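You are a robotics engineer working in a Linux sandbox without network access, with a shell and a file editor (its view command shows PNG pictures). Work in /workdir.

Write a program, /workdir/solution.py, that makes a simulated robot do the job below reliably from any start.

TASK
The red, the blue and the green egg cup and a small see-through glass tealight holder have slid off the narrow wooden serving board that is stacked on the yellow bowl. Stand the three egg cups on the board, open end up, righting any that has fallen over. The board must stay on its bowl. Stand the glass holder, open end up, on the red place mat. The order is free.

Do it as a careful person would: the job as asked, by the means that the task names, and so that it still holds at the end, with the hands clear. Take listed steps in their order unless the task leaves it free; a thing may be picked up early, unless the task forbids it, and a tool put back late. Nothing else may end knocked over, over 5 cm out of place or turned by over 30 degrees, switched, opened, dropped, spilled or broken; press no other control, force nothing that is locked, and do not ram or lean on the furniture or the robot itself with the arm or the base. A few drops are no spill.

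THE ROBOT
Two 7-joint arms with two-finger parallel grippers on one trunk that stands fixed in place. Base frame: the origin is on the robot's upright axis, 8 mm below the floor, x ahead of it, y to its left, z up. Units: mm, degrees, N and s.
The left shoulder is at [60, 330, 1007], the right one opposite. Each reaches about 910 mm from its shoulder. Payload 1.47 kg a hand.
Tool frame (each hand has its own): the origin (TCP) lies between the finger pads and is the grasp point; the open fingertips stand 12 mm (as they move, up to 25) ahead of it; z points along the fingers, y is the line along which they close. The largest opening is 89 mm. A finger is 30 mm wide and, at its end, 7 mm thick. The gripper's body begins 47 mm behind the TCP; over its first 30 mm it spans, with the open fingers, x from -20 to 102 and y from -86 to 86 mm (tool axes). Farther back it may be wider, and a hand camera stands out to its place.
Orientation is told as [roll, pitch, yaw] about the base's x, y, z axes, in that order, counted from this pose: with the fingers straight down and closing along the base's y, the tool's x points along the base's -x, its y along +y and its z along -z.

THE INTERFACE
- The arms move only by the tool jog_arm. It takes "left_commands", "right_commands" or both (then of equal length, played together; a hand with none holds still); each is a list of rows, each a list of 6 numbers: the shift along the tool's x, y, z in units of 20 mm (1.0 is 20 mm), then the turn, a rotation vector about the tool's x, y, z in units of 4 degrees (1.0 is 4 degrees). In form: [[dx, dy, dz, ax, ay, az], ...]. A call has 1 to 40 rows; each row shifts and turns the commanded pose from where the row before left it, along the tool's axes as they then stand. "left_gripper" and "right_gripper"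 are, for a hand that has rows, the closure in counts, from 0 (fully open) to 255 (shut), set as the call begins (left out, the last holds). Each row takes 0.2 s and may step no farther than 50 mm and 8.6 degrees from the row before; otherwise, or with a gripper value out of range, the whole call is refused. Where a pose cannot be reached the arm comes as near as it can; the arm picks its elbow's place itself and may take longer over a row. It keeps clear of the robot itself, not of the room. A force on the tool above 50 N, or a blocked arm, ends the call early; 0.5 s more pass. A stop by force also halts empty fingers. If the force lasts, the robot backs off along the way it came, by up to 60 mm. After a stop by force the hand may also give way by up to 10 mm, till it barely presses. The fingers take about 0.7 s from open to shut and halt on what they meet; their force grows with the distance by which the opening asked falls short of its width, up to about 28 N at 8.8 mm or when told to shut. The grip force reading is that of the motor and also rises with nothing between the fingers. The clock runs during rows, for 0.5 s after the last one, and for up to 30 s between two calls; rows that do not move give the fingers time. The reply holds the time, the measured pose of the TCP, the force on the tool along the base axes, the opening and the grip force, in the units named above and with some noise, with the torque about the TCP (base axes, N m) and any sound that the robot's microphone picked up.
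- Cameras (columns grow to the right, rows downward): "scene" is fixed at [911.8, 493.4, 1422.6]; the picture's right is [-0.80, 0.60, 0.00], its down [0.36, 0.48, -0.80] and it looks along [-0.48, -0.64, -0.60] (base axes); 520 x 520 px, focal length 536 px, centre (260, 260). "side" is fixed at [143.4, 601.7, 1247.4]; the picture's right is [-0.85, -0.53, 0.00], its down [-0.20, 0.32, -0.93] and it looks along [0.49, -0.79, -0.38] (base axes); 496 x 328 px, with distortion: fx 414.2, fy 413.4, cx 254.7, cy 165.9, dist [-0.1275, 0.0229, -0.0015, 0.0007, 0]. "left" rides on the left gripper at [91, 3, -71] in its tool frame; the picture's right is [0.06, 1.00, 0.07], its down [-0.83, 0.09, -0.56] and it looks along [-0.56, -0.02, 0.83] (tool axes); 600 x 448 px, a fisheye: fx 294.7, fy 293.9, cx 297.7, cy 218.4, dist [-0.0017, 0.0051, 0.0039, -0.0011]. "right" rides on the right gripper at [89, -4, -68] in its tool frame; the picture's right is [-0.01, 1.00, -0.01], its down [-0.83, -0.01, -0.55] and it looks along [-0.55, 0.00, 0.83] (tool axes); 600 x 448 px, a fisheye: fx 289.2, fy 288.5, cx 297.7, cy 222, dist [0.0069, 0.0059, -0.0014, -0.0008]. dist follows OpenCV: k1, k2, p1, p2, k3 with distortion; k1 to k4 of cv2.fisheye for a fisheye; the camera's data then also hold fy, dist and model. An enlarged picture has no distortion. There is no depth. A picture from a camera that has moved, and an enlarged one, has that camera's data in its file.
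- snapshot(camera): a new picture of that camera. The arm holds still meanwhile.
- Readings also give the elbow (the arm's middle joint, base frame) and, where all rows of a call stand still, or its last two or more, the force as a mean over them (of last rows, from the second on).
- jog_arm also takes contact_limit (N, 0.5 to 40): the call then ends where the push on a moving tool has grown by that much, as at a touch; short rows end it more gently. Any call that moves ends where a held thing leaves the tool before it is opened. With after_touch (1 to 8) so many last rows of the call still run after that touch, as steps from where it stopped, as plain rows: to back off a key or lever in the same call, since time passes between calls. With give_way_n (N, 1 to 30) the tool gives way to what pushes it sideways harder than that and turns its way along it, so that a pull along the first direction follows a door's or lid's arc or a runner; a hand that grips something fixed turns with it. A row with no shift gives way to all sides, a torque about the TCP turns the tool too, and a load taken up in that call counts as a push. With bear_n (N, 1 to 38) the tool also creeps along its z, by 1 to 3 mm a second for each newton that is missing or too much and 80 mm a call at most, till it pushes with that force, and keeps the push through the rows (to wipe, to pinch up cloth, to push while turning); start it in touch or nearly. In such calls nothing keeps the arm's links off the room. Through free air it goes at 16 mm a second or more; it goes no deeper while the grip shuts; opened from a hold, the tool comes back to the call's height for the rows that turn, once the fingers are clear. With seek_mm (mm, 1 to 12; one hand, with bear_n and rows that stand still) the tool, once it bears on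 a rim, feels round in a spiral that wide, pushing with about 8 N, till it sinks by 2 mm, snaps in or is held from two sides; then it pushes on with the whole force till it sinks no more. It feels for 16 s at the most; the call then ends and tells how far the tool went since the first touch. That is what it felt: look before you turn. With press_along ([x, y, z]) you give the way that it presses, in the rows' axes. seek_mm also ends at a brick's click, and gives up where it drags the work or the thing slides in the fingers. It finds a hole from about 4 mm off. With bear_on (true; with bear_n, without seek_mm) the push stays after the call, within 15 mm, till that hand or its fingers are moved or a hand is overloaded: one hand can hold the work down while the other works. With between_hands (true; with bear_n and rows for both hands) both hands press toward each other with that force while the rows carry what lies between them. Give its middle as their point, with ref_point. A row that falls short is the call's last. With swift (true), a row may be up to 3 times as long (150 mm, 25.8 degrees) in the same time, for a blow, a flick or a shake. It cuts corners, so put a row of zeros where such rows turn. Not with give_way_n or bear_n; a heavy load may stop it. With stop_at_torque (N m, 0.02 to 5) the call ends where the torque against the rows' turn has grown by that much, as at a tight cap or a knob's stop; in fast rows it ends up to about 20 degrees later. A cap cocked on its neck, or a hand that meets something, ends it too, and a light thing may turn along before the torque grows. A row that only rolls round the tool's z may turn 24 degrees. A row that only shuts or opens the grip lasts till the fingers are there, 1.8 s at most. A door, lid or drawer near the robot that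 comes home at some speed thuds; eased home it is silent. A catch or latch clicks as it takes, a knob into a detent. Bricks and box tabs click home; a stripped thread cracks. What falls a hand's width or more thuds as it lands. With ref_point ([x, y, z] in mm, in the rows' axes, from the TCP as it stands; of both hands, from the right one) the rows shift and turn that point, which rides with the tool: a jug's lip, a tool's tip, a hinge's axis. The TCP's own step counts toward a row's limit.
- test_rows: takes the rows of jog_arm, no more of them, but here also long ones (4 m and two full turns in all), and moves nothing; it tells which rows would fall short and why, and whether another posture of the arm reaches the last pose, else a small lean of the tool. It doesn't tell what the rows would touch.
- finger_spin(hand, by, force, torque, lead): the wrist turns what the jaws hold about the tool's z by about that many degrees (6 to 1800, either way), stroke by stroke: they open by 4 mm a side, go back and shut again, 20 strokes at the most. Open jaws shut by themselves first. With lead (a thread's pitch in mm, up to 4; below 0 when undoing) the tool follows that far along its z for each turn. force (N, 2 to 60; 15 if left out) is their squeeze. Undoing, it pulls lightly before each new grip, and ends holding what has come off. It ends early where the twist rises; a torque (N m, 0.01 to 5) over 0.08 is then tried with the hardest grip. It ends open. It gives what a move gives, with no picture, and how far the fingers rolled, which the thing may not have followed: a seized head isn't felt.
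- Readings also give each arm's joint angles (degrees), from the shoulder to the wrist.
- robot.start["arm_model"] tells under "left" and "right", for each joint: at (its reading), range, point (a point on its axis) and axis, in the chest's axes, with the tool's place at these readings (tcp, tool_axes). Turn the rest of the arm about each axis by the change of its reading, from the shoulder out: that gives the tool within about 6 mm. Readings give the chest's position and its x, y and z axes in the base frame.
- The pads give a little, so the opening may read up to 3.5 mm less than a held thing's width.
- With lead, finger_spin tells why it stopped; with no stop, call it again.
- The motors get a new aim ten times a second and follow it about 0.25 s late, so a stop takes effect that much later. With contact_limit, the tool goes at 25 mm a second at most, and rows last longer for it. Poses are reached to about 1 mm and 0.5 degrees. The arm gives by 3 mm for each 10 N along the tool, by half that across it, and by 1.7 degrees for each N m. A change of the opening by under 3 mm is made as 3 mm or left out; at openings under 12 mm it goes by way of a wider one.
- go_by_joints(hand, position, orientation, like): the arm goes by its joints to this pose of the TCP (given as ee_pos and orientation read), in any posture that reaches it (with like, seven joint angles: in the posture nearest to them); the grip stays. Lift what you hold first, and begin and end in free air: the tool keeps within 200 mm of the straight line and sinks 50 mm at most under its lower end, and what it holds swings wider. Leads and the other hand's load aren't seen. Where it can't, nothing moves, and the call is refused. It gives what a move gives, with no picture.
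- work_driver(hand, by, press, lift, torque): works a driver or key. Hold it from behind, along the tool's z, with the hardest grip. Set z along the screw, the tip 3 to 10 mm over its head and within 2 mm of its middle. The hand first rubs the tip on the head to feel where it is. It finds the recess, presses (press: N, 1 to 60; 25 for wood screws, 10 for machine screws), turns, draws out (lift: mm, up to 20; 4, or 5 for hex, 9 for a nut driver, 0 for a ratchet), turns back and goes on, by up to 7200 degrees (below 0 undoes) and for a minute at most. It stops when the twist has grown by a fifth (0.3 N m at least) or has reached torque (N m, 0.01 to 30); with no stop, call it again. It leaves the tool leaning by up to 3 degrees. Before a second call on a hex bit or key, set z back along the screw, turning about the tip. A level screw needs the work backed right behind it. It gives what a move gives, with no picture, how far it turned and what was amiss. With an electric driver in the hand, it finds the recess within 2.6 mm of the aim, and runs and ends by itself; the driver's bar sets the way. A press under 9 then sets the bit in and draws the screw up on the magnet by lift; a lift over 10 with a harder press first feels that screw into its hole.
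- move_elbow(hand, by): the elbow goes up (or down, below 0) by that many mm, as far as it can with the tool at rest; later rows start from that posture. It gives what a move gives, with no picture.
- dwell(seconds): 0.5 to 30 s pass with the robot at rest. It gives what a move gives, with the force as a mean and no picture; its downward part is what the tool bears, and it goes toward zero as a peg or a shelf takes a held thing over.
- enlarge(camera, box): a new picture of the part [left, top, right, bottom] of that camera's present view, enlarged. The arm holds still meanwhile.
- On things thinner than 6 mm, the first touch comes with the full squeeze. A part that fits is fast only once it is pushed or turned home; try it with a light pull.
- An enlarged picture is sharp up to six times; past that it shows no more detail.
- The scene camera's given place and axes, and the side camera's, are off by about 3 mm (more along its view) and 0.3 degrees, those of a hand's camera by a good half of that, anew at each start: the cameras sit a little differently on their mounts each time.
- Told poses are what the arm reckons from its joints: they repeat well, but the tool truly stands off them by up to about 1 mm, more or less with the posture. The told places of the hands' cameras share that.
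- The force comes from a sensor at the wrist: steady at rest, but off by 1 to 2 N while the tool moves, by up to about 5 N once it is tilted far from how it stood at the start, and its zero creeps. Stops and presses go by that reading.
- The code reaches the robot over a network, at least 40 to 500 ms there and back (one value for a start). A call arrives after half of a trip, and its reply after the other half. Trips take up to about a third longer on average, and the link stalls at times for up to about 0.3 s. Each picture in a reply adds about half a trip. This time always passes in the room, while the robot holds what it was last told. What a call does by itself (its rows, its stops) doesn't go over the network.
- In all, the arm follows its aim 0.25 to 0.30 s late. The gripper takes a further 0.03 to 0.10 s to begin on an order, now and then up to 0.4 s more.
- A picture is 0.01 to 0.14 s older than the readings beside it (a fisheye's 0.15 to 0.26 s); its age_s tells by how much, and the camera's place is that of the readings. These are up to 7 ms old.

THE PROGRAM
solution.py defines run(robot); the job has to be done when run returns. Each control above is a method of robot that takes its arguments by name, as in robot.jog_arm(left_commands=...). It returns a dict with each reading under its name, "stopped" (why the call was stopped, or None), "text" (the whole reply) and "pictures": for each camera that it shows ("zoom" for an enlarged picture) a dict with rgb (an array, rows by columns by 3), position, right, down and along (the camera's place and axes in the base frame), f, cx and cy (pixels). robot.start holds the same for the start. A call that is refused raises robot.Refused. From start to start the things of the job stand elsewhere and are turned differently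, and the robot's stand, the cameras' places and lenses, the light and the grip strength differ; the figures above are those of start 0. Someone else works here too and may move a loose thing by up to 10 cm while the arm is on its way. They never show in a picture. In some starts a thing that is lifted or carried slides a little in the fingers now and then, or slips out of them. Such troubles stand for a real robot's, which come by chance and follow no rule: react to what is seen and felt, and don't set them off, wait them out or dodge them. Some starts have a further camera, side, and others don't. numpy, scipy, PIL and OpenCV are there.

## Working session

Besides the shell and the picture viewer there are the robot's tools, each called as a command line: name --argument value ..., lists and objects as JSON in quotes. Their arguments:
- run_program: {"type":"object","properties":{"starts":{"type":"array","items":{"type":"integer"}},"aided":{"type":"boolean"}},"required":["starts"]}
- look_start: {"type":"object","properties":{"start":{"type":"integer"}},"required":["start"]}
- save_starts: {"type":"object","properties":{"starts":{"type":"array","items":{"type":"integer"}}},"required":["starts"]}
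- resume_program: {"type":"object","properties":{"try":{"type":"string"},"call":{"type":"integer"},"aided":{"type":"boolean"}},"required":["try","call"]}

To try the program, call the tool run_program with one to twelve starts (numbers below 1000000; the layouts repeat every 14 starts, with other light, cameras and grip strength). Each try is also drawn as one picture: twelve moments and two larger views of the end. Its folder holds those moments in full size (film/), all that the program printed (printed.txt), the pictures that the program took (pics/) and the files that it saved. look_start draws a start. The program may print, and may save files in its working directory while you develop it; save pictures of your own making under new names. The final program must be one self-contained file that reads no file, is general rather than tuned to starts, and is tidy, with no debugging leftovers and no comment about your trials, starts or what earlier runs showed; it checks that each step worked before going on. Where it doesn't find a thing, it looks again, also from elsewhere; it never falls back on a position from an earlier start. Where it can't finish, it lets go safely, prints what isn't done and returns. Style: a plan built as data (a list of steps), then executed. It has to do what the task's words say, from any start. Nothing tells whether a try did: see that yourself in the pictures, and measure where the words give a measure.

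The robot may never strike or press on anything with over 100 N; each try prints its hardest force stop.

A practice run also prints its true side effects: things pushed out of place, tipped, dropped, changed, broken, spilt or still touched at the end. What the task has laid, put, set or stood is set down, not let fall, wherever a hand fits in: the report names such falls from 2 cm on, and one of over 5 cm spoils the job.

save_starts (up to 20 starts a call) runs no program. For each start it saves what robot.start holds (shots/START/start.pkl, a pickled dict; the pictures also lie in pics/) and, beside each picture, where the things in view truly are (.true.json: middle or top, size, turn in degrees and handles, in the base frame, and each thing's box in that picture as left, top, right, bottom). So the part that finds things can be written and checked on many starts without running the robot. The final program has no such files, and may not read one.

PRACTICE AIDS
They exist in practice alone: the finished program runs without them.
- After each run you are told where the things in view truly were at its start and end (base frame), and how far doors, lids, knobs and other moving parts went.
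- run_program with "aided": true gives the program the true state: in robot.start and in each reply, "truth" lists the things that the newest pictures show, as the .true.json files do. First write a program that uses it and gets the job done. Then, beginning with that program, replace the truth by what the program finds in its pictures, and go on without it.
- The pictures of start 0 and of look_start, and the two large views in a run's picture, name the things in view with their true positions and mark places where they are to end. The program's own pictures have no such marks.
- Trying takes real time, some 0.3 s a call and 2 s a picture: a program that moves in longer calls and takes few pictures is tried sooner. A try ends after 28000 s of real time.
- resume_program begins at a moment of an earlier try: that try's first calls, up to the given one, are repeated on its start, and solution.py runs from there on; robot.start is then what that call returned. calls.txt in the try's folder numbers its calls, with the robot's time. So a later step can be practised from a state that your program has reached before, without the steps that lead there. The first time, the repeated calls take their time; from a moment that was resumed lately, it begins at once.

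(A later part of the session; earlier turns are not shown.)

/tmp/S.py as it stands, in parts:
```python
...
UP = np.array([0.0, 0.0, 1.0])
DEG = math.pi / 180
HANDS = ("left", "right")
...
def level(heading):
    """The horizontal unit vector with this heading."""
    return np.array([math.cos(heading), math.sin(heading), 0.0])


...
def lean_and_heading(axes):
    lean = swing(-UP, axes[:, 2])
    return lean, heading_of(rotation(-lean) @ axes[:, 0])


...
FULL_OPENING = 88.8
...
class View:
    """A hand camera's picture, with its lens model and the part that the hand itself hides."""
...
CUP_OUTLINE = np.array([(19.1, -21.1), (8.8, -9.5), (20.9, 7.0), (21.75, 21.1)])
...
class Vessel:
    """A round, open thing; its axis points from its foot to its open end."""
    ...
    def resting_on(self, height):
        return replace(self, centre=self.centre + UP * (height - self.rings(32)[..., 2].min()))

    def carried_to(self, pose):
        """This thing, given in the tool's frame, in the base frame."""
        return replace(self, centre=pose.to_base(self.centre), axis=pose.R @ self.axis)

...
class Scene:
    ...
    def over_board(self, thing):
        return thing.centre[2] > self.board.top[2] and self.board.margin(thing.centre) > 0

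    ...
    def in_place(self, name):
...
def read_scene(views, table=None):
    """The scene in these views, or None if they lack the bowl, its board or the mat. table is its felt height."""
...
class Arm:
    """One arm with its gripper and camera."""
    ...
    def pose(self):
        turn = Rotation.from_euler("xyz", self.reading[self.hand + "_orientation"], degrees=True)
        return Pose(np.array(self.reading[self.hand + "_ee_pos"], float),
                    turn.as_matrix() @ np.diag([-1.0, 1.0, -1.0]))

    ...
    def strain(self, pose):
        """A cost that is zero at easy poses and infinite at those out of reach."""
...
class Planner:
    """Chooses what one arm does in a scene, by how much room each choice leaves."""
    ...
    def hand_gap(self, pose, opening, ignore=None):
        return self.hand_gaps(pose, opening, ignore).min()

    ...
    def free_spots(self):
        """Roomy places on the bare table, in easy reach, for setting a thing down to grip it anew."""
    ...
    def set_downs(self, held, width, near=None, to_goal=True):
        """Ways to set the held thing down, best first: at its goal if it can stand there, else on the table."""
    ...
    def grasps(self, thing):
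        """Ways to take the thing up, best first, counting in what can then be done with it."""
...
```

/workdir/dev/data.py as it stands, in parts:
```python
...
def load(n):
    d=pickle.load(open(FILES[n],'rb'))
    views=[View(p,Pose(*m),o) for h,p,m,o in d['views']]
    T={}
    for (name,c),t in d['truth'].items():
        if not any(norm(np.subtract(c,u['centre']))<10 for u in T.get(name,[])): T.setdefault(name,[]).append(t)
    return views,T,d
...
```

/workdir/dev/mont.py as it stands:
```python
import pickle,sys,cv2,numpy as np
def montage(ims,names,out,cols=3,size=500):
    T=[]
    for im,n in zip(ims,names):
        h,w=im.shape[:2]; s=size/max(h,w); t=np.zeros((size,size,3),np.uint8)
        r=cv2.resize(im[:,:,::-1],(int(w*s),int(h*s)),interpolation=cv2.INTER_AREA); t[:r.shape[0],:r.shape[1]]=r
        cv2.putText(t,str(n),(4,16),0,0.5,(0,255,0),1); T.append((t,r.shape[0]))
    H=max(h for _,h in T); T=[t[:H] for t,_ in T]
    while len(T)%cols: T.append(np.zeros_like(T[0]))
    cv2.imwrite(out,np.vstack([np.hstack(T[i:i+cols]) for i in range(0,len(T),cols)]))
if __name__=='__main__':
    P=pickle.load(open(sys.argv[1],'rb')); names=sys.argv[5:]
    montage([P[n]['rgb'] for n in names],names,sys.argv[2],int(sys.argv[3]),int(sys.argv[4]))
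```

```bash
cd /workdir && sed -n 1,22p solution.py; sed -n 108,178p solution.py; sed -n 262,434p solution.py; sed -n 990,1160p solution.py
```

```text
"""Stand three egg cups on the serving board and the glass holder on the place mat.

Lengths are in mm and angles in radians, in the robot's base frame, unless a name says otherwise.
"""
import itertools
import math
from collections import Counter, namedtuple
from dataclasses import dataclass, field, replace
from functools import cached_property, lru_cache

import cv2
import numpy as np
from scipy import ndimage, optimize
from scipy.spatial.transform import Rotation

# ---------------------------------------------------------------- geometry

UP = np.array([0.0, 0.0, 1.0])
DEG = math.pi / 180
HANDS = ("left", "right")


    return np.stack([radius * np.cos(t), radius * np.sin(t), np.full(count, height)], 1)


# ---------------------------------------------------------------- the hand's shape

FULL_OPENING = 88.8
PAD_HALF_WIDTH = 15.0
PAD_LENGTH = 39.0
TOOL_LENGTH = 247.0
WRIST_OFFSET = 76.0
WRIST_REACH = 632.0
MAX_SPIN = 140 * DEG


def fingertip(opening):
    """How far the fingertips stand ahead of the TCP; they swing forward as they close."""
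    return math.sqrt(55.0 ** 2 - (opening / 2 - 9) ** 2) - 30


def block(xs, ys, zs):
    return np.array(list(itertools.product(xs, ys, zs)), float)


def prism(outline, half_width):
    """Corners, ordered like block's, of a four-sided outline in the tool's x-z plane."""
    a, b, c, d = outline
    return np.array([(x, y, z) for pair in ((a, b), (d, c))
                     for y in (-half_width, half_width) for x, z in pair], float)


def hand_parts(opening):
    """The hand as six-faced convex parts in the tool frame: (fingers, body)."""
    half, tip = opening / 2, fingertip(opening)
    finger = [block((-PAD_HALF_WIDTH, PAD_HALF_WIDTH), (half, half + 7.5), (tip - PAD_LENGTH, tip)),
              block((-8, 8), (half + 7, half + 13), (tip - PAD_LENGTH, tip - 8))]
    links = [block((-15, 15), (half + 1, half + 18), (tip - 62, tip - PAD_LENGTH)),
             block((-7, 7), (half + 15, half + 33), (tip - 70, tip - 50)),
             block((-7, 7), (half + 25, max(half + 42, 53)), (-88, tip - 62))]
    body = [prism(((-21, -47), (-37, -150), (38, -150), (30, -47)), 52),
            block((-56, -32), (-17, 17), (-119, -82)),
            prism(((73, -77), (87, -101), (113, -86), (99, -63)), 17),
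            prism(((33, -117), (38, -127), (84, -97), (78, -88)), 7),
            block((-39, 39), (-42, 48), (-290, -150))]
    mirror = np.array([1, -1, 1])
    return (finger + [part * mirror for part in finger],
            links + [part * mirror for part in links] + body)


def surface_points(corners, spacing):
    c = corners.reshape(2, 2, 2, 3)
    ticks = [np.linspace(0, 1, int(norm(edge - c[0, 0, 0]) / spacing) + 2)
             for edge in (c[1, 0, 0], c[0, 1, 0], c[0, 0, 1])]
    t = np.array(list(itertools.product(*ticks)))
    t = t[((t == 0) | (t == 1)).any(1)]
    w = np.stack([1 - t, t], 2)
    return np.einsum("ni,nj,nk,ijkd->nd", w[:, 0], w[:, 1], w[:, 2], c)


@lru_cache(maxsize=None)
def hand_points(opening):
    """Points on the hand's surface at a whole-millimetre opening: (fingers, body)."""
    fingers, body = hand_parts(opening)
    return (np.vstack([surface_points(part, 7) for part in fingers]),
            np.vstack([surface_points(part, 12 if part[:, 2].max() > -140 else 25) for part in body]))


# ---------------------------------------------------------------- pictures

LENS_HALF_ANGLE = 58 * DEG


WORK_LOW, WORK_HIGH = np.array([270.0, -810.0]), np.array([1020.0, 810.0])
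MAP_CELL = 6.0
CUPS = ("red", "blue", "green")
GLASS = "glass"
BOARD_THICKNESS = 5.6
BOWL_HEIGHT = 81.0
MAT_SIZE = (447.0, 333.0)
MAT_THICKNESS = 1.5
CHAIR_BACK = 115.0
WALL = 2.5

# Outlines of the round things, foot first: (radius, height over the middle).
CUP_OUTLINE = np.array([(19.1, -21.1), (8.8, -9.5), (20.9, 7.0), (21.75, 21.1)])
GLASS_OUTLINE = np.array([(30.0, -29.0), (34.0, -23.0), (34.0, 29.0)])
BOWL_OUTLINE = np.array([(52.0, -40.5), (69.0, -22.0), (78.0, 0.0), (83.0, 30.0), (90.0, 35.0), (90.0, 40.5)])


def work_grid(height, cell=MAP_CELL):
    """Places that cover all that the arms can reach, at one height."""
    xs, ys = (np.arange(low, high, cell) for low, high in zip(WORK_LOW, WORK_HIGH))
    return plane_grid(height * UP, level(0), level(90 * DEG), xs, ys)


def read_map(cells, points, floor=0.0):
    """A map of the work area, flat or solid, read at these points."""
    index = (points - np.append(WORK_LOW, floor))[..., :cells.ndim] / MAP_CELL
    values = ndimage.map_coordinates(cells, index.reshape(-1, cells.ndim).T, order=1, mode="nearest")
    return values.reshape(np.shape(points)[:-1])


@dataclass(frozen=True, eq=False)
class Vessel:
    """A round, open thing; its axis points from its foot to its open end."""
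    name: str
    centre: np.ndarray
    axis: np.ndarray
    outline: np.ndarray

    @property
    def radius(self):
        return self.outline[-1, 0]

    @property
    def half_height(self):
        return self.outline[-1, 1]

    @property
    def tilt(self):
        return angle_between(self.axis, UP)

    @cached_property
    def axes(self):
        """A frame whose third axis is the thing's own."""
        x, y, z = self.axis
        sign = math.copysign(1.0, z)
        k = -1 / (sign + z)
        return np.array([[1 + sign * k * x * x, k * x * y, x], [sign * k * x * y, sign + k * y * y, y],
                         [-sign * x, -y, z]])

    def rings(self, count=16):
        turned = circle(1.0, count=count) @ self.axes.T
        return self.centre + self.outline[:, :1, None] * turned + self.outline[:, 1:, None] * self.axis

    def resting_on(self, height):
        return replace(self, centre=self.centre + UP * (height - self.rings(32)[..., 2].min()))

    def carried_to(self, pose):
        """This thing, given in the tool's frame, in the base frame."""
        return replace(self, centre=pose.to_base(self.centre), axis=pose.R @ self.axis)

    def distance(self, points):
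        offset = points - self.centre
        reach = norm(offset)
        distance = np.array(reach - norm(self.outline).max())
        near = distance < 25
        if near.any():
            height = offset[near] @ self.axis
            q = np.stack([np.sqrt(np.maximum(reach[near] ** 2 - height ** 2, 0)), height], 1)
            line = np.vstack([self.outline[0] * (0, 1), self.outline, self.outline[-1] * (0, 1)])
            sides, rel = np.diff(line, axis=0), q[:, None] - line[:-1]
            along = np.clip((rel * sides).sum(2) / (sides ** 2).sum(1), 0, 1)
            inside = q[:, 0] < np.interp(height, self.outline[:, 1], self.outline[:, 0], -1, -1)
            distance[near] = norm(rel - along[..., None] * sides).min(1) * np.where(inside, -1, 1)
        return distance


@dataclass(frozen=True, eq=False)
class Slab:
    """A flat, oblong thing like the serving board; top is the middle of its upper face."""
    top: np.ndarray
    heading: float
    length: float
    width: float

    @cached_property
    def frame(self):
        return Pose(self.top, rotation(UP * self.heading))

    @property
    def corners(self):
        return self.frame.to_base(block((-0.5, 0.5), (-0.5, 0.5), (0,)) * (self.length, self.width, 0))

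    def margin(self, points):
        """How far inside the board's outline these points lie, seen from above."""
        return (np.array([self.length, self.width]) / 2 - abs(self.frame.to_tool(points)[..., :2])).min(-1)

    def distance(self, points):
        size = np.array([self.length, self.width, BOARD_THICKNESS])
        out = abs(self.frame.to_tool(points) + UP * BOARD_THICKNESS / 2) - size / 2
        return norm(np.maximum(out, 0)) + np.minimum(out.max(-1), 0)


@dataclass
class Scene:
    """What is known of the table. The maps hold how far inside the mat and the table top a place
    lies, and how tall the other things stand there."""
    table: float
    board: Slab
    bowl: Vessel
    mat: np.ndarray
    top: np.ndarray
    clutter: np.ndarray
    things: dict = field(default_factory=dict)

    @cached_property
    def clutter_distance(self):
        solid = np.arange(0, 330, MAP_CELL) < self.clutter[..., None]
        solid[0, 0, 0] = True
        return np.float32(ndimage.distance_transform_edt(~solid) * MAP_CELL - MAP_CELL / 2)

    def raised(self, by):
        def lifted(thing):
            return replace(thing, centre=thing.centre + by * UP)

        return replace(self, table=self.table + by, board=replace(self.board, top=self.board.top + by * UP),
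                       bowl=lifted(self.bowl), things={name: lifted(t) for name, t in self.things.items()})

    def solids(self, ignore):
        return [self.board, self.bowl] + [t for t in self.things.values() if t.name != ignore]

    def distances(self, points, ignore=None):
        """For each obstacle on the table, the distance from each point to it."""
        return np.array([read_map(self.clutter_distance, points, self.table)]
                        + [solid.distance(points) for solid in self.solids(ignore)])

    def distance(self, points, ignore=None):
        return self.distances(points, ignore).min(0)

    def hidden(self, points, eye, ignore):
        """Whether the board, the bowl or another thing of the job stands between these points and the eye."""
        rays = points[..., None, :] + unit(eye - points)[..., None, :] * np.arange(20, 200, 5)[:, None]
        return np.any([(solid.distance(rays) < 3).any(-1) for solid in self.solids(ignore)], 0)

    def over_board(self, thing):
        return thing.centre[2] > self.board.top[2] and self.board.margin(thing.centre) > 0

    def floor_under(self, thing):
        """The height of the flat face that the thing rests on, or None if it is caught in the bowl."""
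        if self.over_board(thing):
            return self.board.top[2]
        if norm((thing.centre - self.bowl.centre)[:2]) < self.bowl.radius - 12:
            return None
        return self.table + (MAT_THICKNESS if read_map(self.mat, thing.centre) > 0 else 0.0)

    def in_place(self, name):
        thing = self.things.get(name)
        if thing is None or thing.tilt > 12 * DEG:
            return False
        if name == GLASS:
            return read_map(self.mat, thing.centre) > thing.radius + 15
        return self.over_board(thing) and self.board.margin(thing.centre) > thing.radius


    for thing in (scene.bowl, *scene.things.values()):
        known |= norm((grid - thing.centre)[..., :2]) < thing.radius + 26
    clutter = ndimage.grey_opening(np.where(known, 0, clutter), 2)
    # Thin handles and rails on tall things hardly show, so those get room to spare.
    scene.clutter = np.maximum(clutter, ndimage.grey_dilation(np.where(clutter > 85, 1.25 * clutter, 0), 3))
    return scene




# ---------------------------------------------------------------- the arms

STILL = [0.0] * 6
ROW_TURN = 8.4 * DEG
EASY_POSTURE = [0, 0, 0, 90, 0, 90, 0]  # joint angles in degrees: elbow up, nothing twisted


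class Setback(Exception):
    """A step did not work out; the robot has to look again and plan anew."""


class Arm:
    """One arm with its gripper and camera."""

    def __init__(self, robot, hand):
        self.robot, self.hand, self.reading = robot, hand, robot.start
        self.shoulder = np.add(robot.start["chest position"], robot.start["arm_model"][hand]["point"][0])
        self.side = 1 if hand == "left" else -1
        lens = camera_pose(robot.start["pictures"][hand])
        self.camera = Pose(self.pose.to_tool(lens.p), self.pose.R.T @ lens.R)
        self.first_view = View(robot.start["pictures"][hand], self.camera, self.opening)

    @property
    def pose(self):
        turn = Rotation.from_euler("xyz", self.reading[self.hand + "_orientation"], degrees=True)
        return Pose(np.array(self.reading[self.hand + "_ee_pos"], float),
                    turn.as_matrix() @ np.diag([-1.0, 1.0, -1.0]))

    @property
    def opening(self):
        return self.reading[self.hand + "_gripper_width"]

    def bearing(self, point):
        return heading_of(point - self.shoulder)

    def posture(self, pose):
        """Where the wrist is at this pose, and how far the tool is spun from the middle of its range."""
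        lean, heading = lean_and_heading(pose.R)
        flange = pose.p - TOOL_LENGTH * pose.R[:, 2]
        bearing = self.bearing(flange)
        return flange - WRIST_OFFSET * rotation(lean) @ level(bearing), wrap(heading - bearing)

    def strain(self, pose):
        """A cost that is zero at easy poses and infinite at those out of reach."""
        wrist, spin = self.posture(pose)
        stretch, spread = norm(wrist - self.shoulder), norm((wrist - self.shoulder)[:2])
        if stretch > WRIST_REACH or spread < 170 or abs(spin) > MAX_SPIN:
            return math.inf
        return (max(0.0, stretch - WRIST_REACH + 40) / 40 + max(0.0, 250 - spread) / 60
                + (spin / MAX_SPIN) ** 4)

    def raised(self, pose, height):
        """The pose at this height at least, drawn in toward the shoulder if it would be out of reach up there."""
        if height <= pose.p[2]:
            return pose
        pose = pose.shifted(UP * (height - pose.p[2]))
        stretch = self.posture(pose)[0] - self.shoulder
        return pose.shifted(-1.2 * max(0.0, norm(stretch) - WRIST_REACH) * unit(stretch * (1, 1, 0)))

    def between(self, start, end, step, turn):
        """Poses along a straight move, turning the way that stays inside the wrist's range."""
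        leans, headings = zip(lean_and_heading(start.R), lean_and_heading(end.R))
        spin = self.posture(end)[1] - self.posture(start)[1]
        sweep = spin + wrap(headings[1] - headings[0] - spin)
        if abs(wrap(sweep)) < 20 * DEG:
            sweep = wrap(sweep)
        count = math.ceil(max(norm(end.p - start.p) / step, (abs(sweep) + norm(leans[1] - leans[0])) / turn, 1))
        return [Pose(start.p + t * (end.p - start.p),
                     tool_axes(leans[0] + t * (leans[1] - leans[0]), headings[0] + t * sweep))
                for t in np.arange(1, count + 1) / count]

    def trace(self, waypoints, step, turn):
        return [pose for a, b in zip(waypoints, waypoints[1:]) for pose in self.between(a, b, step, turn)]

    def rows(self, waypoints, step, turn=ROW_TURN):
        poses = [self.pose] + self.trace([self.pose] + list(waypoints), step, turn)
        return [[*(a.to_tool(b.p) / 20).tolist(),
                 *(Rotation.from_matrix(a.R.T @ b.R).as_rotvec(degrees=True) / 4).tolist()]
                for a, b in zip(poses, poses[1:])]

    def ask(self, control, **arguments):
        try:
            return getattr(self.robot, control)(**arguments)
        except self.robot.Refused as refusal:
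            raise Setback(f"the robot refused {control}: {refusal}") from refusal

    def can_follow(self, waypoints):
        for coarse in (1, 1.5, 2.5):
            rows = self.rows(waypoints, 70 * coarse, 20 * DEG * coarse)
            if len(rows) <= 40:
                break
        try:
            return "fall short" not in self.ask("test_rows", **{self.hand + "_commands": rows})["text"]
        except Setback:
            return False

    def jog(self, rows, opening=None, **options):
        """Play rows; returns why they were stopped, or None."""
        if opening is not None:
            options[self.hand + "_gripper"] = int(np.clip(255 * (1 - opening / FULL_OPENING), 0, 255))
        for first in range(0, len(rows), 40):
            self.reading = self.ask("jog_arm", **{self.hand + "_commands": rows[first:first + 40]}, **options)
            if self.reading["stopped"]:
                return self.reading["stopped"]
        return None

    def move(self, waypoints, step=40.0, leeway=6.0, **options):
        """Go through the waypoints, halting for a row at each so that no corner is cut."""
        stopped = self.jog(self.rows([pose for pose in waypoints for _ in range(2)], step) + [STILL], **options)
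        if stopped:
            raise Setback(f"the {self.hand} arm {stopped.split(';')[0]}")
        if norm(self.pose.p - waypoints[-1].p) > leeway:
            raise Setback(f"the {self.hand} arm fell short")

    def set_opening(self, opening):
        self.jog([STILL] * 4, opening)

    def sink_to_touch(self, expected, lowest):
        """Go straight down, most slowly near the TCP's expected height; returns whether something was felt."""
        for height, step in ((expected + 7, 2.0), (expected - 9, 0.5), (lowest, 1.0)):
            drop = self.pose.p[2] - height
            if drop > 0 and self.jog(self.rows([self.pose.shifted(-drop * UP)], step), contact_limit=3.0):
                return True
        return False

    def unwind(self):
        """Turn the wrist's last joint away from the end of its range."""
        angle = self.reading[self.hand + "_joint angles"][6]
        if abs(angle) > 110:
            self.jog([STILL[:5] + [math.copysign(2.0, angle * self.side)]] * 8)

    def untangle(self):
        """In free air, bring the joints back to an easy posture if they have wound far out of it."""
        angles, position, orientation = (self.reading[f"{self.hand}_{reading}"]
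                                         for reading in ("joint angles", "ee_pos", "orientation"))
        if abs(np.subtract(angles, EASY_POSTURE)).max() > 85:
            self.reading = self.ask("go_by_joints", hand=self.hand, position=position, orientation=orientation,
                                    like=EASY_POSTURE)

    def aim(self, eye, target, roll=0.0):
        """The tool pose that puts the camera at eye, looking at target."""
        along = unit(target - eye)
        axes = tool_axes(np.zeros(3), self.bearing(eye) + roll)
        axes = rotation(swing(axes @ self.camera.R[:, 2], -UP)) @ axes
        axes = rotation(swing(-UP, along)) @ axes
        return Pose(eye - axes @ self.camera.p, axes)

    def snapshot(self):
        return View(self.ask("snapshot", camera=self.hand)["pictures"][self.hand], self.camera, self.opening)

    def zoom(self, centre, radius=62.0):
        """An enlarged view of what lies round this place."""
        lens, place = self.first_view, self.pose.to_tool(centre)
        half = min(lens.focal[0] * math.atan2(radius, norm(place - self.camera.p)), 170)
        middle = np.clip(lens.project(lens.tool.to_base(place)), half, np.array(lens.shape[::-1]) - half - 1)
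        box = [int(v) for v in (*(middle - half), *(middle + half))]
        return View(self.ask("enlarge", camera=self.hand, box=box)["pictures"]["zoom"], self.camera, self.opening)


# ---------------------------------------------------------------- choosing grips and paths
```

```bash
cd /workdir && cat dev/monte.py; cat dev/base.py; cat dev/surveys.py | head -80
```

```text
import sys; sys.path.insert(0,'dev')
from data import *
from multiprocessing import Pool
scenes=pickle.load(open('/tmp/scenes.pkl','rb'))
ARMS={n:[Arm(types.SimpleNamespace(start=pickle.load(open(f'shots/{n}/start.pkl','rb'))),h) for h in HANDS] for n in scenes}
def case(i):
    g=np.random.default_rng(i); n=sorted(scenes)[i%len(scenes)]; sc=scenes[n]; sc.things={}
    slots=Planner(sc,ARMS[n][0],'red').goals
    for k,(p,_) in zip(('blue','green'),slots): sc.things[k]=Vessel(k,p,UP,CUP_OUTLINE).resting_on(p[2])
    kind=g.choice(['up','lie','lie','down'])
    while True:
        p=sc.bowl.centre+level(g.uniform(0,200)*DEG)*g.uniform(85,200); c=Vessel('red',p,UP,CUP_OUTLINE)
        c=replace(c,axis={'up':UP,'down':-UP,'lie':lying_axis(c,g.uniform(0,6.28))}[kind]).resting_on(sc.table)
        if sc.distance(c.rings().reshape(-1,3)).min()>0 and read_map(sc.top,p)>15: break
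    sc.things['red']=c
    return n,sc,c,kind
def one(i):
    n,sc,c,kind=case(i); t=time.time()
    for a in ARMS[n]:
        cost,g=next(Planner(sc,a,'red').grasps(c),(None,None))
        if g: break
    return i,n,kind,a.hand if g else None,sc.board.frame.to_tool(c.centre)[:2],c.axis@sc.board.frame.R,norm((c.centre-sc.bowl.centre)[:2]),time.time()-t
if __name__=='__main__':
    out=Pool(2).map(one,range(int(sys.argv[1])),4); pickle.dump(out,open('/tmp/monte.pkl','wb'))
    im=np.full((900,640,3),255,np.uint8); P=lambda q:(int(440-2*q[0]),int(450+2*q[1]))
    cv2.circle(im,P((0,0)),180,(200,200,0),1); cv2.rectangle(im,P((150,47)),P((-150,-47)),(150,100,0),1)
    for i,n,kind,h,q,ax,r,t in out:
        col={None:(255,0,0),'left':(0,160,0),'right':(0,0,255)}[h]
        if kind=='lie': cv2.arrowedLine(im,P(q-6*ax[:2]),P(q+6*ax[:2]),col,2,tipLength=.4)
        else: cv2.circle(im,P(q),6,col,2 if kind=='up' else -1)
    save(im,'view/a.png')
    for k in ('up','lie','down'): print(k,Counter(o[3] for o in out if o[2]==k))
    print('max time',max(o[-1] for o in out))
import math, pickle, time
import numpy as np, cv2
from scipy.spatial.transform import Rotation as Rot
R0 = np.diag([-1.0, 1.0, -1.0])
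def pose_of(r, hand):
    return np.array(r[hand+'_ee_pos'], float), Rot.from_euler('xyz', r[hand+'_orientation'], degrees=True).as_matrix() @ R0
def rpy(r,p,y): return Rot.from_euler('xyz',[r,p,y],degrees=True).as_matrix() @ R0
def rows_to(p0,Ra,p1,Rb,step=30,turn=7):
    w = Rot.from_matrix(Ra.T@Rb).as_rotvec()
    n = max(1,int(math.ceil(max(np.linalg.norm(p1-p0)/step, np.degrees(np.linalg.norm(w))/turn))))
    rows=[]; R=Ra.copy(); dR=Rot.from_rotvec(w/n).as_matrix()
    for i in range(n):
        rows.append([float(v) for v in np.r_[R.T@(p1-p0)/n/20, np.degrees(w)/n/4]]); R=R@dR
    return rows
def project(pic, P):
    P=np.asarray(P,float)-pic['position']
    x,y,z=P@pic['right'],P@pic['down'],P@pic['along']
    m=pic.get('model')
    if m=='fisheye':
        r=np.hypot(x,y)+1e-9; t=np.arctan2(r,z); k=pic['dist']; t2=t*t
        s=t*(1+t2*(k[0]+t2*(k[1]+t2*(k[2]+t2*k[3]))))/r
        u,v=x*s,y*s
    else:
        u,v=x/z,y/z
        if m=='radial':
            k1,k2,p1,p2,k3=pic['dist']; r2=u*u+v*v; g=1+r2*(k1+r2*(k2+r2*k3))
            u,v=u*g+2*p1*u*v+p2*(r2+2*u*u), v*g+p1*(r2+2*v*v)+2*p2*u*v
    return np.stack([pic['cx']+pic['f']*u, pic['cy']+pic.get('fy',pic['f'])*v],-1)
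class Ctl:
    def __init__(s,robot): s.robot=robot; s.r=robot.start; s.pics={}
    def move(s,hand,p,R,grip=None,**kw):
        p0,Ra=pose_of(s.r,hand); rows=rows_to(p0,Ra,np.array(p,float),R)
        while rows:
            a={hand+'_commands':rows[:40]}; rows=rows[40:]
            if grip is not None: a[hand+'_gripper']=grip
            t=time.time(); s.r=s.robot.jog_arm(**a,**kw)
        print(hand,'->',np.round(p),s.r[hand+'_ee_pos'],s.r[hand+'_orientation'],s.r[hand+'_joint angles'],s.r['stopped'],list(s.r['pictures']),round(time.time()-t,1),s.r['time'])
        return s.r
    def snap(s,cam,name):
        t=time.time(); r=s.robot.snapshot(camera=cam); s.pics[name]=r['pictures'][cam]; s.pics[name]['reading']={k:v for k,v in r.items() if k!='pictures'}; return s.pics[name]
    def zoom(s,cam,pic,P,rad,name):
        c=project(pic,P); h=pic['f']*rad/np.linalg.norm(np.array(P)-pic['position'])
        H,W=pic['rgb'].shape[:2]
        box=[int(max(0,c[0]-h)),int(max(0,c[1]-h)),int(min(W,c[0]+h)),int(min(H,c[1]+h))]
        try:
            t=time.time(); r=s.robot.enlarge(camera=cam,box=box)
        except s.robot.Refused as e:
            print('refused',name,box,e); return
        z=r['pictures']['zoom']; z['reading']={k:v for k,v in s.r.items() if k!='pictures'}; s.pics[name]=z
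        return z
"""caches every recorded survey as /tmp/sv/NAME.pkl: (records, truth)"""
import sys,os; sys.path.insert(0,'/workdir/dev')
from data import *
os.makedirs('/tmp/sv',exist_ok=True)
def build():
    for d in sorted(glob.glob('/workdir/runs/*/rec.pkl')):
        run=d.split('/')[-2]
        if glob.glob(f'/tmp/sv/{run}_*'): continue
        R=[r for r in pickle.load(open(d,'rb')) if r['step'] and r['step'][0]=='survey' and r['pic'].get('model')=='fisheye']
        for i in range(0,len(R)-7,8):
            T={}
            for r in R[i:i+8]:
                for t in r['truth'] or []:
                    if 'centre' in t and not any(norm(np.subtract(t['centre'],u['centre']))<10 for u in T.get(t['name'],[])): T.setdefault(t['name'],[]).append(t)
            pickle.dump(([(r['pic'],r['mount'],r['opening']) for r in R[i:i+8]],T),open(f'/tmp/sv/{run}_{i//8}.pkl','wb'))
    for n in FILES:
        if os.path.exists(f'/tmp/sv/old{n}.pkl'): continue
        _,T,d=load(n); pickle.dump(([(p,m,o) for h,p,m,o in d['views']],T),open(f'/tmp/sv/old{n}.pkl','wb'))
def tweak(rgb,sat=1,gain=(1,1,1)):
    f=rgb.astype(np.float32); g=f@np.float32([.3,.59,.11]); f=g[...,None]+sat*(f-g[...,None])
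    return np.uint8(np.clip(f*gain,0,255))
def survey(name,sat=1,gain=(1,1,1)):
    V,T=pickle.load(open(f'/tmp/sv/{name}.pkl','rb')); views=[]
    for p,m,o in V:
        p=dict(p)
        if p['rgb'].ndim<3: p['rgb']=cv2.imdecode(p['rgb'],1)
        p['rgb']=tweak(p['rgb'],sat,gain); views.append(View(p,Pose(*m),o))
    return views,T
def names(): return sorted(os.path.basename(f)[:-4] for f in glob.glob('/tmp/sv/*.pkl'))
def bare(name,sat=1):
    """the scene before things are found"""
    f=f'/tmp/sv/bare/{name}_1.0.pkl'; os.makedirs('/tmp/sv/bare',exist_ok=True)
    views,T=survey(name,sat)
    if not os.path.exists(f):
        class Stop(Exception): pass
        def grab(v,c,s,n): pickle.dump((c,s),open(f,'wb')); raise Stop
        old,S.find_cup=S.find_cup,grab
        try: read_scene(views)
        except Stop: pass
        S.find_cup=old
    sc=pickle.load(open(f,'rb'))[1]
    return views,T,[table_colour(v,sc.bowl.centre,sc.table) for v in views],sc
if __name__=='__main__':
    build(); print(len(names()),names())
    v,T=survey('013_start64_0'); print(len(v),T['egg cup'][0],T['tealight holder'],list(T))
    print([len(survey(n)[0]) for n in names() if n.startswith('old')])
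```

```bash
cd /workdir && cat dev/data.py; cat runs/037_start815/pics/004_right.json; ls shots | tr '\n' ' '; ls -la /tmp/scenes.pkl; sed -n 179,200p solution.py; sed -n 940,996p solution.py; cat dev/eval_plan2.py
```

```text
import sys,glob,pickle,re,time,types
sys.path.insert(0,'/workdir/dev')
from mont import montage
S=types.ModuleType('S'); sys.modules['S']=S
_src=''.join(open(f).read() for f in sorted(glob.glob('/workdir/src/*.py')))
open('/tmp/S.py','w').write(_src)
exec(compile(_src,'/tmp/S.py','exec'),S.__dict__)
S.Board=S.Slab
globals().update({k:v for k,v in S.__dict__.items() if not k.startswith('__')})
FILES={int(re.search(r'start(\d+)',f).group(1)):f for f in sorted(glob.glob('/workdir/runs/*/survey.pkl'))}
def load(n):
    d=pickle.load(open(FILES[n],'rb'))
    views=[View(p,Pose(*m),o) for h,p,m,o in d['views']]
    T={}
    for (name,c),t in d['truth'].items():
        if not any(norm(np.subtract(c,u['centre']))<10 for u in T.get(name,[])): T.setdefault(name,[]).append(t)
    return views,T,d
def save(im,f): cv2.imwrite(f,np.ascontiguousarray(im[:,:,::-1]) if im.ndim==3 else im)
def rec(run):
    R=pickle.load(open(glob.glob(f'/workdir/runs/{run}*/rec.pkl')[0],'rb'))
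    for r in R: r['pic']['rgb']=cv2.imdecode(r['pic']['rgb'],1)
    return R
def view_of(r): return View(r['pic'],Pose(*r['mount']),r['opening'])
def vessel(n,c,a): return Vessel(n,c,a,GLASS_OUTLINE if n==GLASS else CUP_OUTLINE)
def draw(v,th,im,col=(0,255,255)):
    for ring in th.rings(32): cv2.polylines(im,[np.int32(np.clip(v.project(ring),-5000,5000))],True,col,1)
    return im
def scene_of(r):
    t,b,bowl=r['scene']; z=np.zeros(work_grid(0).shape[:2])
    return Scene(t,Board(*b),Vessel('bowl',bowl,UP,BOWL_OUTLINE),z,z+200,z,{k:vessel(k,*x) for k,x in r['things'].items()})
def true_of(r,th):
    c=[t for t in r['truth'] or [] if t['name']==('tealight holder' if th.name==GLASS else 'egg cup')]
    return min(c,key=lambda t:norm(th.centre-t['centre'])) if c else None
np.set_printoptions(precision=1,suppress=True,linewidth=200,floatmode='fixed')
{"position": [479.4, -170.3, 1190.3], "right": [0.4234, -0.9059, 0.0002], "down": [-0.9012, -0.4212, -0.1026], "along": [0.0931, 0.0432, -0.9948], "f": 273.8, "cx": 299.7, "cy": 231.8, "fy": 273.1, "dist": [0.0396, 0.0231, 0.0048, 0.0001], "model": "fisheye", "age_s": 0.216}0 1 10 1000 1001 1002 1003 1004 1005 1006 1007 1008 1009 1010 1011 1012 1013 1014 1015 1016 1017 1018 1019 1020 1021 1022 1023 1024 1025 1026 1027 1028 1029 1030 1031 1032 1033 1034 1035 1036 1037 1038 1039 1040 1041 1042 1043 1044 1045 1046 1047 1048 1049 1050 1051 1052 1053 1054 1055 1056 1057 1058 1059 1060 1061 1062 1063 1064 1065 1066 1067 1068 1069 1070 1071 1072 1073 1074 1075 1076 1077 1078 1079 1080 1081 1082 1083 1084 1085 1086 1087 1088 1089 1090 1091 1092 1093 1094 1095 1096 1097 1098 1099 11 1100 1101 1102 1103 1104 1105 1106 1107 1108 1109 1110 1111 1112 1113 1114 1115 1116 1117 1118 1119 12 13 14 15 16 17 18 19 2 20 200 201 202 203 204 205 206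 207 208 209 21 210 211 212 213 22 23 24 25 26 27 29 3 30 31 32 33 34 35 36 37 38 39 4 40 41 42 43 44 45 46 47 48 49 5 50 51 52 53 54 55 56 57 58 59 6 60 610 7 8 9 90214 90215 90216 90217 90218 90219 -rw-r--r-- 1 agent agent 10547412 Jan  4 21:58 /tmp/scenes.pkl
def camera_pose(picture):
    return Pose(np.array(picture["position"], float),
                np.array([picture[k] for k in ("right", "down", "along")], float).T)


class View:
    """A hand camera's picture, with its lens model and the part that the hand itself hides."""

    def __init__(self, picture, mount, opening):
        self.rgb = np.ascontiguousarray(picture["rgb"])
        self.position, self.axes = camera_pose(picture)
        self.tool = Pose(self.position - self.axes @ mount.R.T @ mount.p, self.axes @ mount.R.T)
        self.focal = np.array([picture["f"], picture.get("fy", picture["f"])], float)
        self.centre = np.array([picture["cx"], picture["cy"]], float) - 0.5
        self.fisheye = np.array(picture["dist"]) if picture.get("model") == "fisheye" else None
        self.shape = self.rgb.shape[:2]
        fingers, body = hand_parts(opening)
        outlines = [self.tool.to_base(surface_points(part, 12)) for part in fingers + body[:7]]
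        rim = 2 * int(self.focal[0] * 0.025) + 1
        self.clear = 1 - cv2.dilate(self.cover(outlines), np.ones((rim, rim), np.uint8))
        self.clear[self.rays(self.pixels) @ self.axes[:, 2] < math.cos(LENS_HALF_ANGLE)] = 0



def refit(scene, thing, views, any_way_up):
    """The thing as these close views show it near its given place, or None if one of them does not."""
    if thing.name == GLASS:
        glass, _ = fit_glass(views, scene, thing, any_way_up)
        singles = [fit_glass([view], scene, glass, False) for view in views[-2:]]
        return glass if all(match > 0.7 and norm(fit.centre - glass.centre) < 9 for fit, match in singles) else None
    floor = scene.floor_under(thing)
    patches = [CupPatch(view, thing, 0.8, scene.hidden if floor else None) for view in views]
    if any_way_up:
        cup = fit_cup(patches, thing, floor, by_edges=True)
    else:
        shifted = (replace(thing, centre=thing.centre + shift) for shift in block(*[range(-14, 15, 2)] * 2, [0]))
        cup = max(shifted, key=lambda trial: support(patches, trial, by_edges=True))
        cup, _ = refine_cup(patches, cup, floor, by_edges=True)
    agreed = all(likeness([patch], cup) > 0.3 for patch in patches if patch.openness > 0.6)
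    return settled(cup, floor) if agreed and likeness(patches, cup) > 0.4 else None


def shifted_on_board(scene, cup, views):
    """Whether the views show the cup clearly better at another place on the board than at its given one."""
    patches = [CupPatch(view, cup, 1.6, margin=120) for view in views]
    shifts = block(range(-110, 111, 5), range(-30, 31, 5), [0]) @ scene.board.frame.R.T
    scores = np.array([sum(max(patch.support(cup.rings() + shift), 0) for patch in patches) for shift in shifts])
    return scores.max() > max(scores[norm(shifts) < 11].max() + 0.15, 0.3)


def read_scene(views, table=None):
    """The scene in these views, or None if they lack the bowl, its board or the mat. table is its felt height."""
    rings = find_rings(views, 86, np.arange(760, 930, 10) if table is None else [table + BOWL_HEIGHT], 1)
    board = find_board(views, rings[0][0]) if rings and rings[0][1] > 0.25 else None
    if board is None:
        return None
    if table is None:
        table = board.top[2] - BOARD_THICKNESS - BOWL_HEIGHT
    board = replace(board, top=np.append(board.top[:2], table + BOWL_HEIGHT + BOARD_THICKNESS))
    rim = fit_bowl(views, np.append(rings[0][0][:2], table + BOWL_HEIGHT - 2))
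    colours = [table_colour(view, rim, table) for view in views]
    mat, top = find_mat(views, colours, table), find_table_top(views, rim, table)
    if not mat.any():
        return None
    clutter = map_clutter(views, backgrounds(views, colours, table, mat, top), table, board, top)
    scene = Scene(table, board, Vessel("bowl", rim, UP, BOWL_OUTLINE).resting_on(table), mat, top, clutter)
    for name in (*CUPS, GLASS):
        thing = find_glass(views, colours, scene) if name == GLASS else find_cup(views, colours, scene, name)
        if thing is not None:
            scene.things[name] = thing
    grid = work_grid(table)
    known = scene.board.margin(grid) > -25
    for thing in (scene.bowl, *scene.things.values()):
        known |= norm((grid - thing.centre)[..., :2]) < thing.radius + 26
    clutter = ndimage.grey_opening(np.where(known, 0, clutter), 2)
    # Thin handles and rails on tall things hardly show, so those get room to spare.
    scene.clutter = np.maximum(clutter, ndimage.grey_dilation(np.where(clutter > 85, 1.25 * clutter, 0), 3))
    return scene

"""offline plans on /tmp/scenes2.pkl; args: start numbers"""
import sys; sys.path.insert(0,'dev')
from data import *
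np.set_printoptions(precision=0,suppress=True,linewidth=200,floatmode='fixed')
scenes=pickle.load(open('/tmp/scenes2.pkl','rb'))
def desc(pl,g):
    R=g.pose.R; return 'h%.0f t%.0f r%.0f gap%.1f'%(lean_and_heading(R)[1]/DEG,math.atan2(R[2,0],-R[2,2])/DEG,math.asin(R[2,1])/DEG,pl.hand_gap(g.pose,g.opening,pl.name))
for n in map(int,sys.argv[1:]):
    sc=scenes[n]; arm=Arm(types.SimpleNamespace(start=pickle.load(open(f'shots/{n%14}/start.pkl','rb'))),'left')
    for nm in sorted(CUPS,key=lambda k:sc.things[k].tilt):
        for k in range(4):
            if sc.in_place(nm): break
            t=time.time(); pl=Planner(sc,arm,nm); th=sc.things[nm]
            c,g=next(pl.grasps(th),(None,None))
            if g is None: print(n,nm,'NO GRASP'); break
            t=time.time()-t; c2,p=next(pl.set_downs(g.held,g.width,g.pose))
            if th.tilt>.1:
                a=arm.aim(th.centre+(50,-88,272),th.centre); r=pl.route(a,g.pose.shifted(g.empty_way[-1]),g.opening)
                st=r and max(norm(arm.posture(q)[0]-arm.shoulder) for q in arm.trace([a]+r,14,.1))
                print(n,nm,'%.0f'%(th.tilt/DEG),'c%.1f'%c,desc(pl,g),g.held.centre[::2],'END' if abs(g.held.axis[1])>.7 else 'side','mis%.0f'%(angle_between(g.pose.R@g.held.axis,th.axis)/DEG),'stretch %.0f'%(st or 0),'%.0fs'%t,end=' | ')
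                t=time.time(); a=g.pose.shifted(g.laden_way[-1]); r=pl.route(a,p.pose.shifted(p.laden_way[-1]),g.width,g.held); t=time.time()-t; tr=arm.trace([a]+r,10,.1)
                foot=lambda q:g.held.carried_to(q).rings()[...,2].min()-sc.table
                print('foot %.0f..%.0f'%(foot(a),max(map(foot,tr))),'gap %.0f..%.0f'%(pl.all_gaps(a,g.width,g.held)[:-1].min(),min(pl.all_gaps(q,g.width,g.held)[:-1].min() for q in tr)),len(r),'%.1fs'%t,flush=True)
            sc.things[nm]=g.held.carried_to(p.pose)
```

save_starts --starts '[815]'

```text
shots/815: start.pkl, pics/000_scene.true.json, pics/000_right.true.json, pics/000_left.true.json, pics/000_side.true.json
```

```bash
cd /workdir && cat > dev/from_pics.py <<'E'
"""scenes from the first survey's pictures of clean runs -> /tmp/scenes3.pkl"""
import sys,json,os; sys.path.insert(0,'/workdir/dev')
from data import *
from multiprocessing import Pool
def arms_of(n): 
    st=pickle.load(open(f'/workdir/shots/{n}/start.pkl','rb')); return [Arm(types.SimpleNamespace(start=st),h) for h in HANDS]
def views_of(d,first=0):
    n=int(d.split('start')[1]); arms=dict(zip(HANDS,arms_of(n))); out=[]
    for f in sorted(glob.glob(d+'/pics/*.png')):
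        k,h=os.path.basename(f)[:-4].split('_')
        if int(k)>first and h in HANDS and len(out)<8:
            p=json.load(open(f[:-4]+'.json')); p['rgb']=cv2.imread(f)[...,::-1]; out.append(View(p,arms[h].camera,FULL_OPENING))
    return out
def one(d): return int(d.split('start')[1]),read_scene(views_of(d))
if __name__=='__main__':
    ds=sorted(glob.glob('/workdir/runs/036_*')+glob.glob('/workdir/runs/037_*'))
    pickle.dump(dict(Pool(2).map(one,ds,1)),open('/tmp/scenes3.pkl','wb'))
E
cat > /tmp/t.py <<'E'
import sys; sys.path.insert(0,'/workdir/dev')
from from_pics import *
d='/workdir/runs/037_start815'
sc=read_scene(views_of(d)); arm=arms_of(815)[0]
print(sc.table,sc.board,sc.bowl.centre,{k:t.centre for k,t in sc.things.items()})
def desc(pl,g):
    R=g.pose.R; return '%s h%.0f t%.0f r%.0f gap%.1f strain %.1f held %s'%(g.held.carried_to(g.pose).centre,lean_and_heading(R)[1]/DEG,math.atan2(R[2,0],-R[2,2])/DEG,math.asin(R[2,1])/DEG,pl.hand_gap(g.pose,g.opening,pl.name),arm.strain(g.pose),g.held.centre)
for nm in ('blue','green','red','red','red'):
    if sc.in_place(nm): continue
    pl=Planner(sc,arm,nm); c,g=next(pl.grasps(sc.things[nm])); print(nm,'grasp %.1f'%c,desc(pl,g))
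    L=list(itertools.islice(pl.set_downs(g.held,g.width,g.pose),5))
    for c2,p in L: print('    %.1f'%c2,desc(pl,p))
    sc.things[nm]=g.held.carried_to(L[0][1].pose)
E
python3 /tmp/t.py
```

```text
748.7027090911058 Slab(top=array([685.0,  17.0, 835.3]), heading=np.float64(1.6213833037919947), length=np.float64(306.3011064085438), width=np.float64(95.28997097229052)) [689.0  15.6 789.2] {'red': array([695.1, 207.0, 769.8]), 'blue': array([656.1, 222.2, 769.8]), 'green': array([733.3, 221.2, 769.8]), 'glass': array([ 563.5, -110.2,  777.7])}
blue grasp 3.7 [656.1 222.2 769.8] h-20 t52 r0 gap15.4 strain 0.0 held [-10.0   0.0  14.0]
    1.2 [687.9 -39.5 856.4] h-42 t52 r0 gap13.2 strain 0.0 held [-10.0   0.0  14.0]
    1.2 [687.9 -39.5 856.4] h-27 t52 r0 gap13.2 strain 0.0 held [-10.0   0.0  14.0]
    1.3 [687.9 -39.5 856.4] h-57 t52 r0 gap13.2 strain 0.0 held [-10.0   0.0  14.0]
    1.3 [687.9 -39.5 856.4] h-12 t52 r0 gap13.2 strain 0.0 held [-10.0   0.0  14.0]
    1.3 [687.9 -39.5 856.4] h-72 t52 r0 gap13.2 strain 0.0 held [-10.0   0.0  14.0]
green grasp 5.3 [733.3 221.2 769.8] h30 t0 r0 gap8.8 strain 0.4 held [ 0.0  0.0 16.0]
    2.5 [682.3  70.4 856.4] h18 t0 r0 gap16.7 strain 0.4 held [ 0.0  0.0 16.0]
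    2.5 [682.3  70.4 856.4] h33 t0 r0 gap16.7 strain 0.4 held [ 0.0  0.0 16.0]
    2.5 [682.3  70.4 856.4] h3 t0 r0 gap16.2 strain 0.4 held [ 0.0  0.0 16.0]
    2.5 [682.3  70.4 856.4] h-12 t0 r0 gap16.7 strain 0.4 held [ 0.0  0.0 16.0]
    2.6 [682.3  70.4 856.4] h-27 t0 r0 gap16.7 strain 0.4 held [ 0.0  0.0 16.0]
red grasp 2.5 [695.1 207.0 769.8] h-90 t20 r0 gap24.9 strain 0.1 held [-4.0  0.0 16.0]
    1.9 [685.1  15.4 856.4] h-87 t20 r0 gap13.2 strain 0.1 held [-4.0  0.0 16.0]
    1.9 [685.1  15.4 856.4] h-72 t20 r0 gap13.2 strain 0.0 held [-4.0  0.0 16.0]
    2.5 [685.1  15.4 856.4] h-102 t20 r0 gap13.2 strain 0.7 held [-4.0  0.0 16.0]
    5.5 [685.1  15.4 856.4] h-57 t20 r0 gap6.3 strain 0.0 held [-4.0  0.0 16.0]
    6.2 [630.0 480.0 769.8] h-42 t20 r0 gap131.5 strain 0.0 held [-4.0  0.0 16.0]
```

save_starts --starts '[798,799,800,801,802,803,804,805,806,807,808,809,810,811,812,813,814,816,817,818]'

```text
shots/798: start.pkl, pics/000_scene.true.json, pics/000_right.true.json, pics/000_left.true.json, pics/000_side.true.json
shots/799: start.pkl, pics/000_scene.true.json, pics/000_right.true.json, pics/000_left.true.json, pics/000_side.true.json
shots/800: start.pkl, pics/000_scene.true.json, pics/000_right.true.json, pics/000_left.true.json, pics/000_side.true.json
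shots/801: start.pkl, pics/000_scene.true.json, pics/000_right.true.json, pics/000_left.true.json, pics/000_side.true.json
shots/802: start.pkl, pics/000_scene.true.json, pics/000_right.true.json, pics/000_left.true.json, pics/000_side.true.json
shots/803: start.pkl, pics/000_scene.true.json, pics/000_right.true.json, pics/000_left.true.json, pics/000_side.true.json
shots/804: start.pkl, pics/000_scene.true.json, pics/000_right.true.json, pics/000_left.true.json, pics/000_side.true.json
shots/805: start.pkl, pics/000_scene.true.json, pics/000_right.true.json, pics/000_left.true.json, pics/000_side.true.json
shots/806: start.pkl, pics/000_scene.true.json, pics/000_right.true.json, pics/000_left.true.json, pics/000_side.true.json
shots/807: start.pkl, pics/000_scene.true.json, pics/000_right.true.json, pics/000_left.true.json, pics/000_side.true.json
shots/808: start.pkl, pics/000_scene.true.json, pics/000_right.true.json, pics/000_left.true.json, pics/000_side.true.json
shots/809: start.pkl, pics/000_scene.true.json, pics/000_right.true.json, pics/000_left.true.json, pics/000_side.true.json
shots/810: start.pkl, pics/000_scene.true.json, pics/000_right.true.json, pics/000_left.true.json, pics/000_side.true.json
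shots/811: start.pkl, pics/000_scene.true.json, pics/000_right.true.json, pics/000_left.true.json, pics/000_side.true.json
shots/812: start.pkl, pics/000_scene.true.json, pics/000_right.true.json, pics/000_left.true.json, pics/000_side.true.json
shots/813: start.pkl, pics/000_scene.true.json, pics/000_right.true.json, pics/000_left.true.json, pics/000_side.true.json
shots/814: start.pkl, pics/000_scene.true.json, pics/000_right.true.json, pics/000_left.true.json, pics/000_side.true.json
shots/816: start.pkl, pics/000_scene.true.json, pics/000_right.true.json, pics/000_left.true.json, pics/000_side.true.json
shots/817: start.pkl, pics/000_scene.true.json, pics/000_right.true.json, pics/000_left.true.json, pics/000_side.true.json
shots/818: start.pkl, pics/000_scene.true.json, pics/000_right.true.json, pics/000_left.true.json, pics/000_side.true.json
```

save_starts --starts '[819,824,825]'

```text
shots/819: start.pkl, pics/000_scene.true.json, pics/000_right.true.json, pics/000_left.true.json, pics/000_side.true.json
shots/824: start.pkl, pics/000_scene.true.json, pics/000_right.true.json, pics/000_left.true.json, pics/000_side.true.json
shots/825: start.pkl, pics/000_scene.true.json, pics/000_right.true.json, pics/000_left.true.json, pics/000_side.true.json
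```

```bash
cd /workdir && time python3 dev/from_pics.py && cat > dev/eval_slots.py <<'E'
"""three upright cups, each landing with an error along the board: how many set-downs does the job take?"""
import sys; sys.path.insert(0,'/workdir/dev')
from from_pics import *
scenes=pickle.load(open('/tmp/scenes3.pkl','rb'))
def one(i):
    g=np.random.default_rng(i); keys=sorted(scenes); n=815 if i%4==0 else keys[(i*7//4)%len(keys)]; sc=replace(scenes[n],things={}); arm=arms_of(n)[0]
    b=sc.board; along=level(b.heading)*np.sign(level(b.heading)[1]); mid=b.top+along*((sc.bowl.centre-b.top)@along)
    if i%2: 
        while True:
            o=g.uniform(-80,80,2)
            if abs(o[0]-o[1])>46: break
    else: o=np.array([(-55,0),(-55,55),(0,55)][g.integers(3)])+g.uniform(-9,9,2)
    for k,x in zip(('blue','green'),o): sc.things[k]=Vessel(k,mid+along*x,UP,CUP_OUTLINE).resting_on(b.top[2])
    sc.things['red']=Vessel('red',Planner(sc,arm,'red').free_spots[0],UP,CUP_OUTLINE).resting_on(sc.table)
    t=time.time(); pl=Planner(sc,arm,'red'); c,gr=next(pl.grasps(sc.things['red'])); t=time.time()-t
    c2,p=next(pl.set_downs(gr.held,gr.width,gr.pose)); th=gr.held.carried_to(p.pose)
    return i,n,np.sort(o),bool(sc.over_board(th)),(th.centre-mid)@along,pl.hand_gap(p.pose,p.opening,'red'),t
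if __name__=='__main__':
    out=Pool(2).map(one,range(int(sys.argv[1])),2)
    for o in out:
        if not o[3] or o[5]<5: print(o)
    for par,name in ((0,'small errors'),(1,'anywhere')): print(name,sum(o[3] for o in out if o[0]%2==par),'of',len(out)//2)
    print('time mean %.1f max %.1f'%(np.mean([o[-1] for o in out]),max(o[-1] for o in out)))
E
time python3 dev/eval_slots.py 120
```

```text
(28, 815, array([-48.1,  59.8]), False, np.float64(376.871622494647), np.float64(78.89025115966797), 3.540666341781616)
(76, 815, array([-46.3,  58.3]), False, np.float64(376.871622494647), np.float64(78.89025115966797), 3.232435941696167)
(84, 815, array([-47.8,  59.5]), False, np.float64(376.871622494647), np.float64(78.89025115966797), 3.6414618492126465)
small errors 57 of 60
anywhere 60 of 60
time mean 2.4 max 6.3
real	4m55.808s
user	8m40.624s
sys	0m12.241s

real	3m15.499s
user	5m34.528s
sys	0m8.935s
```

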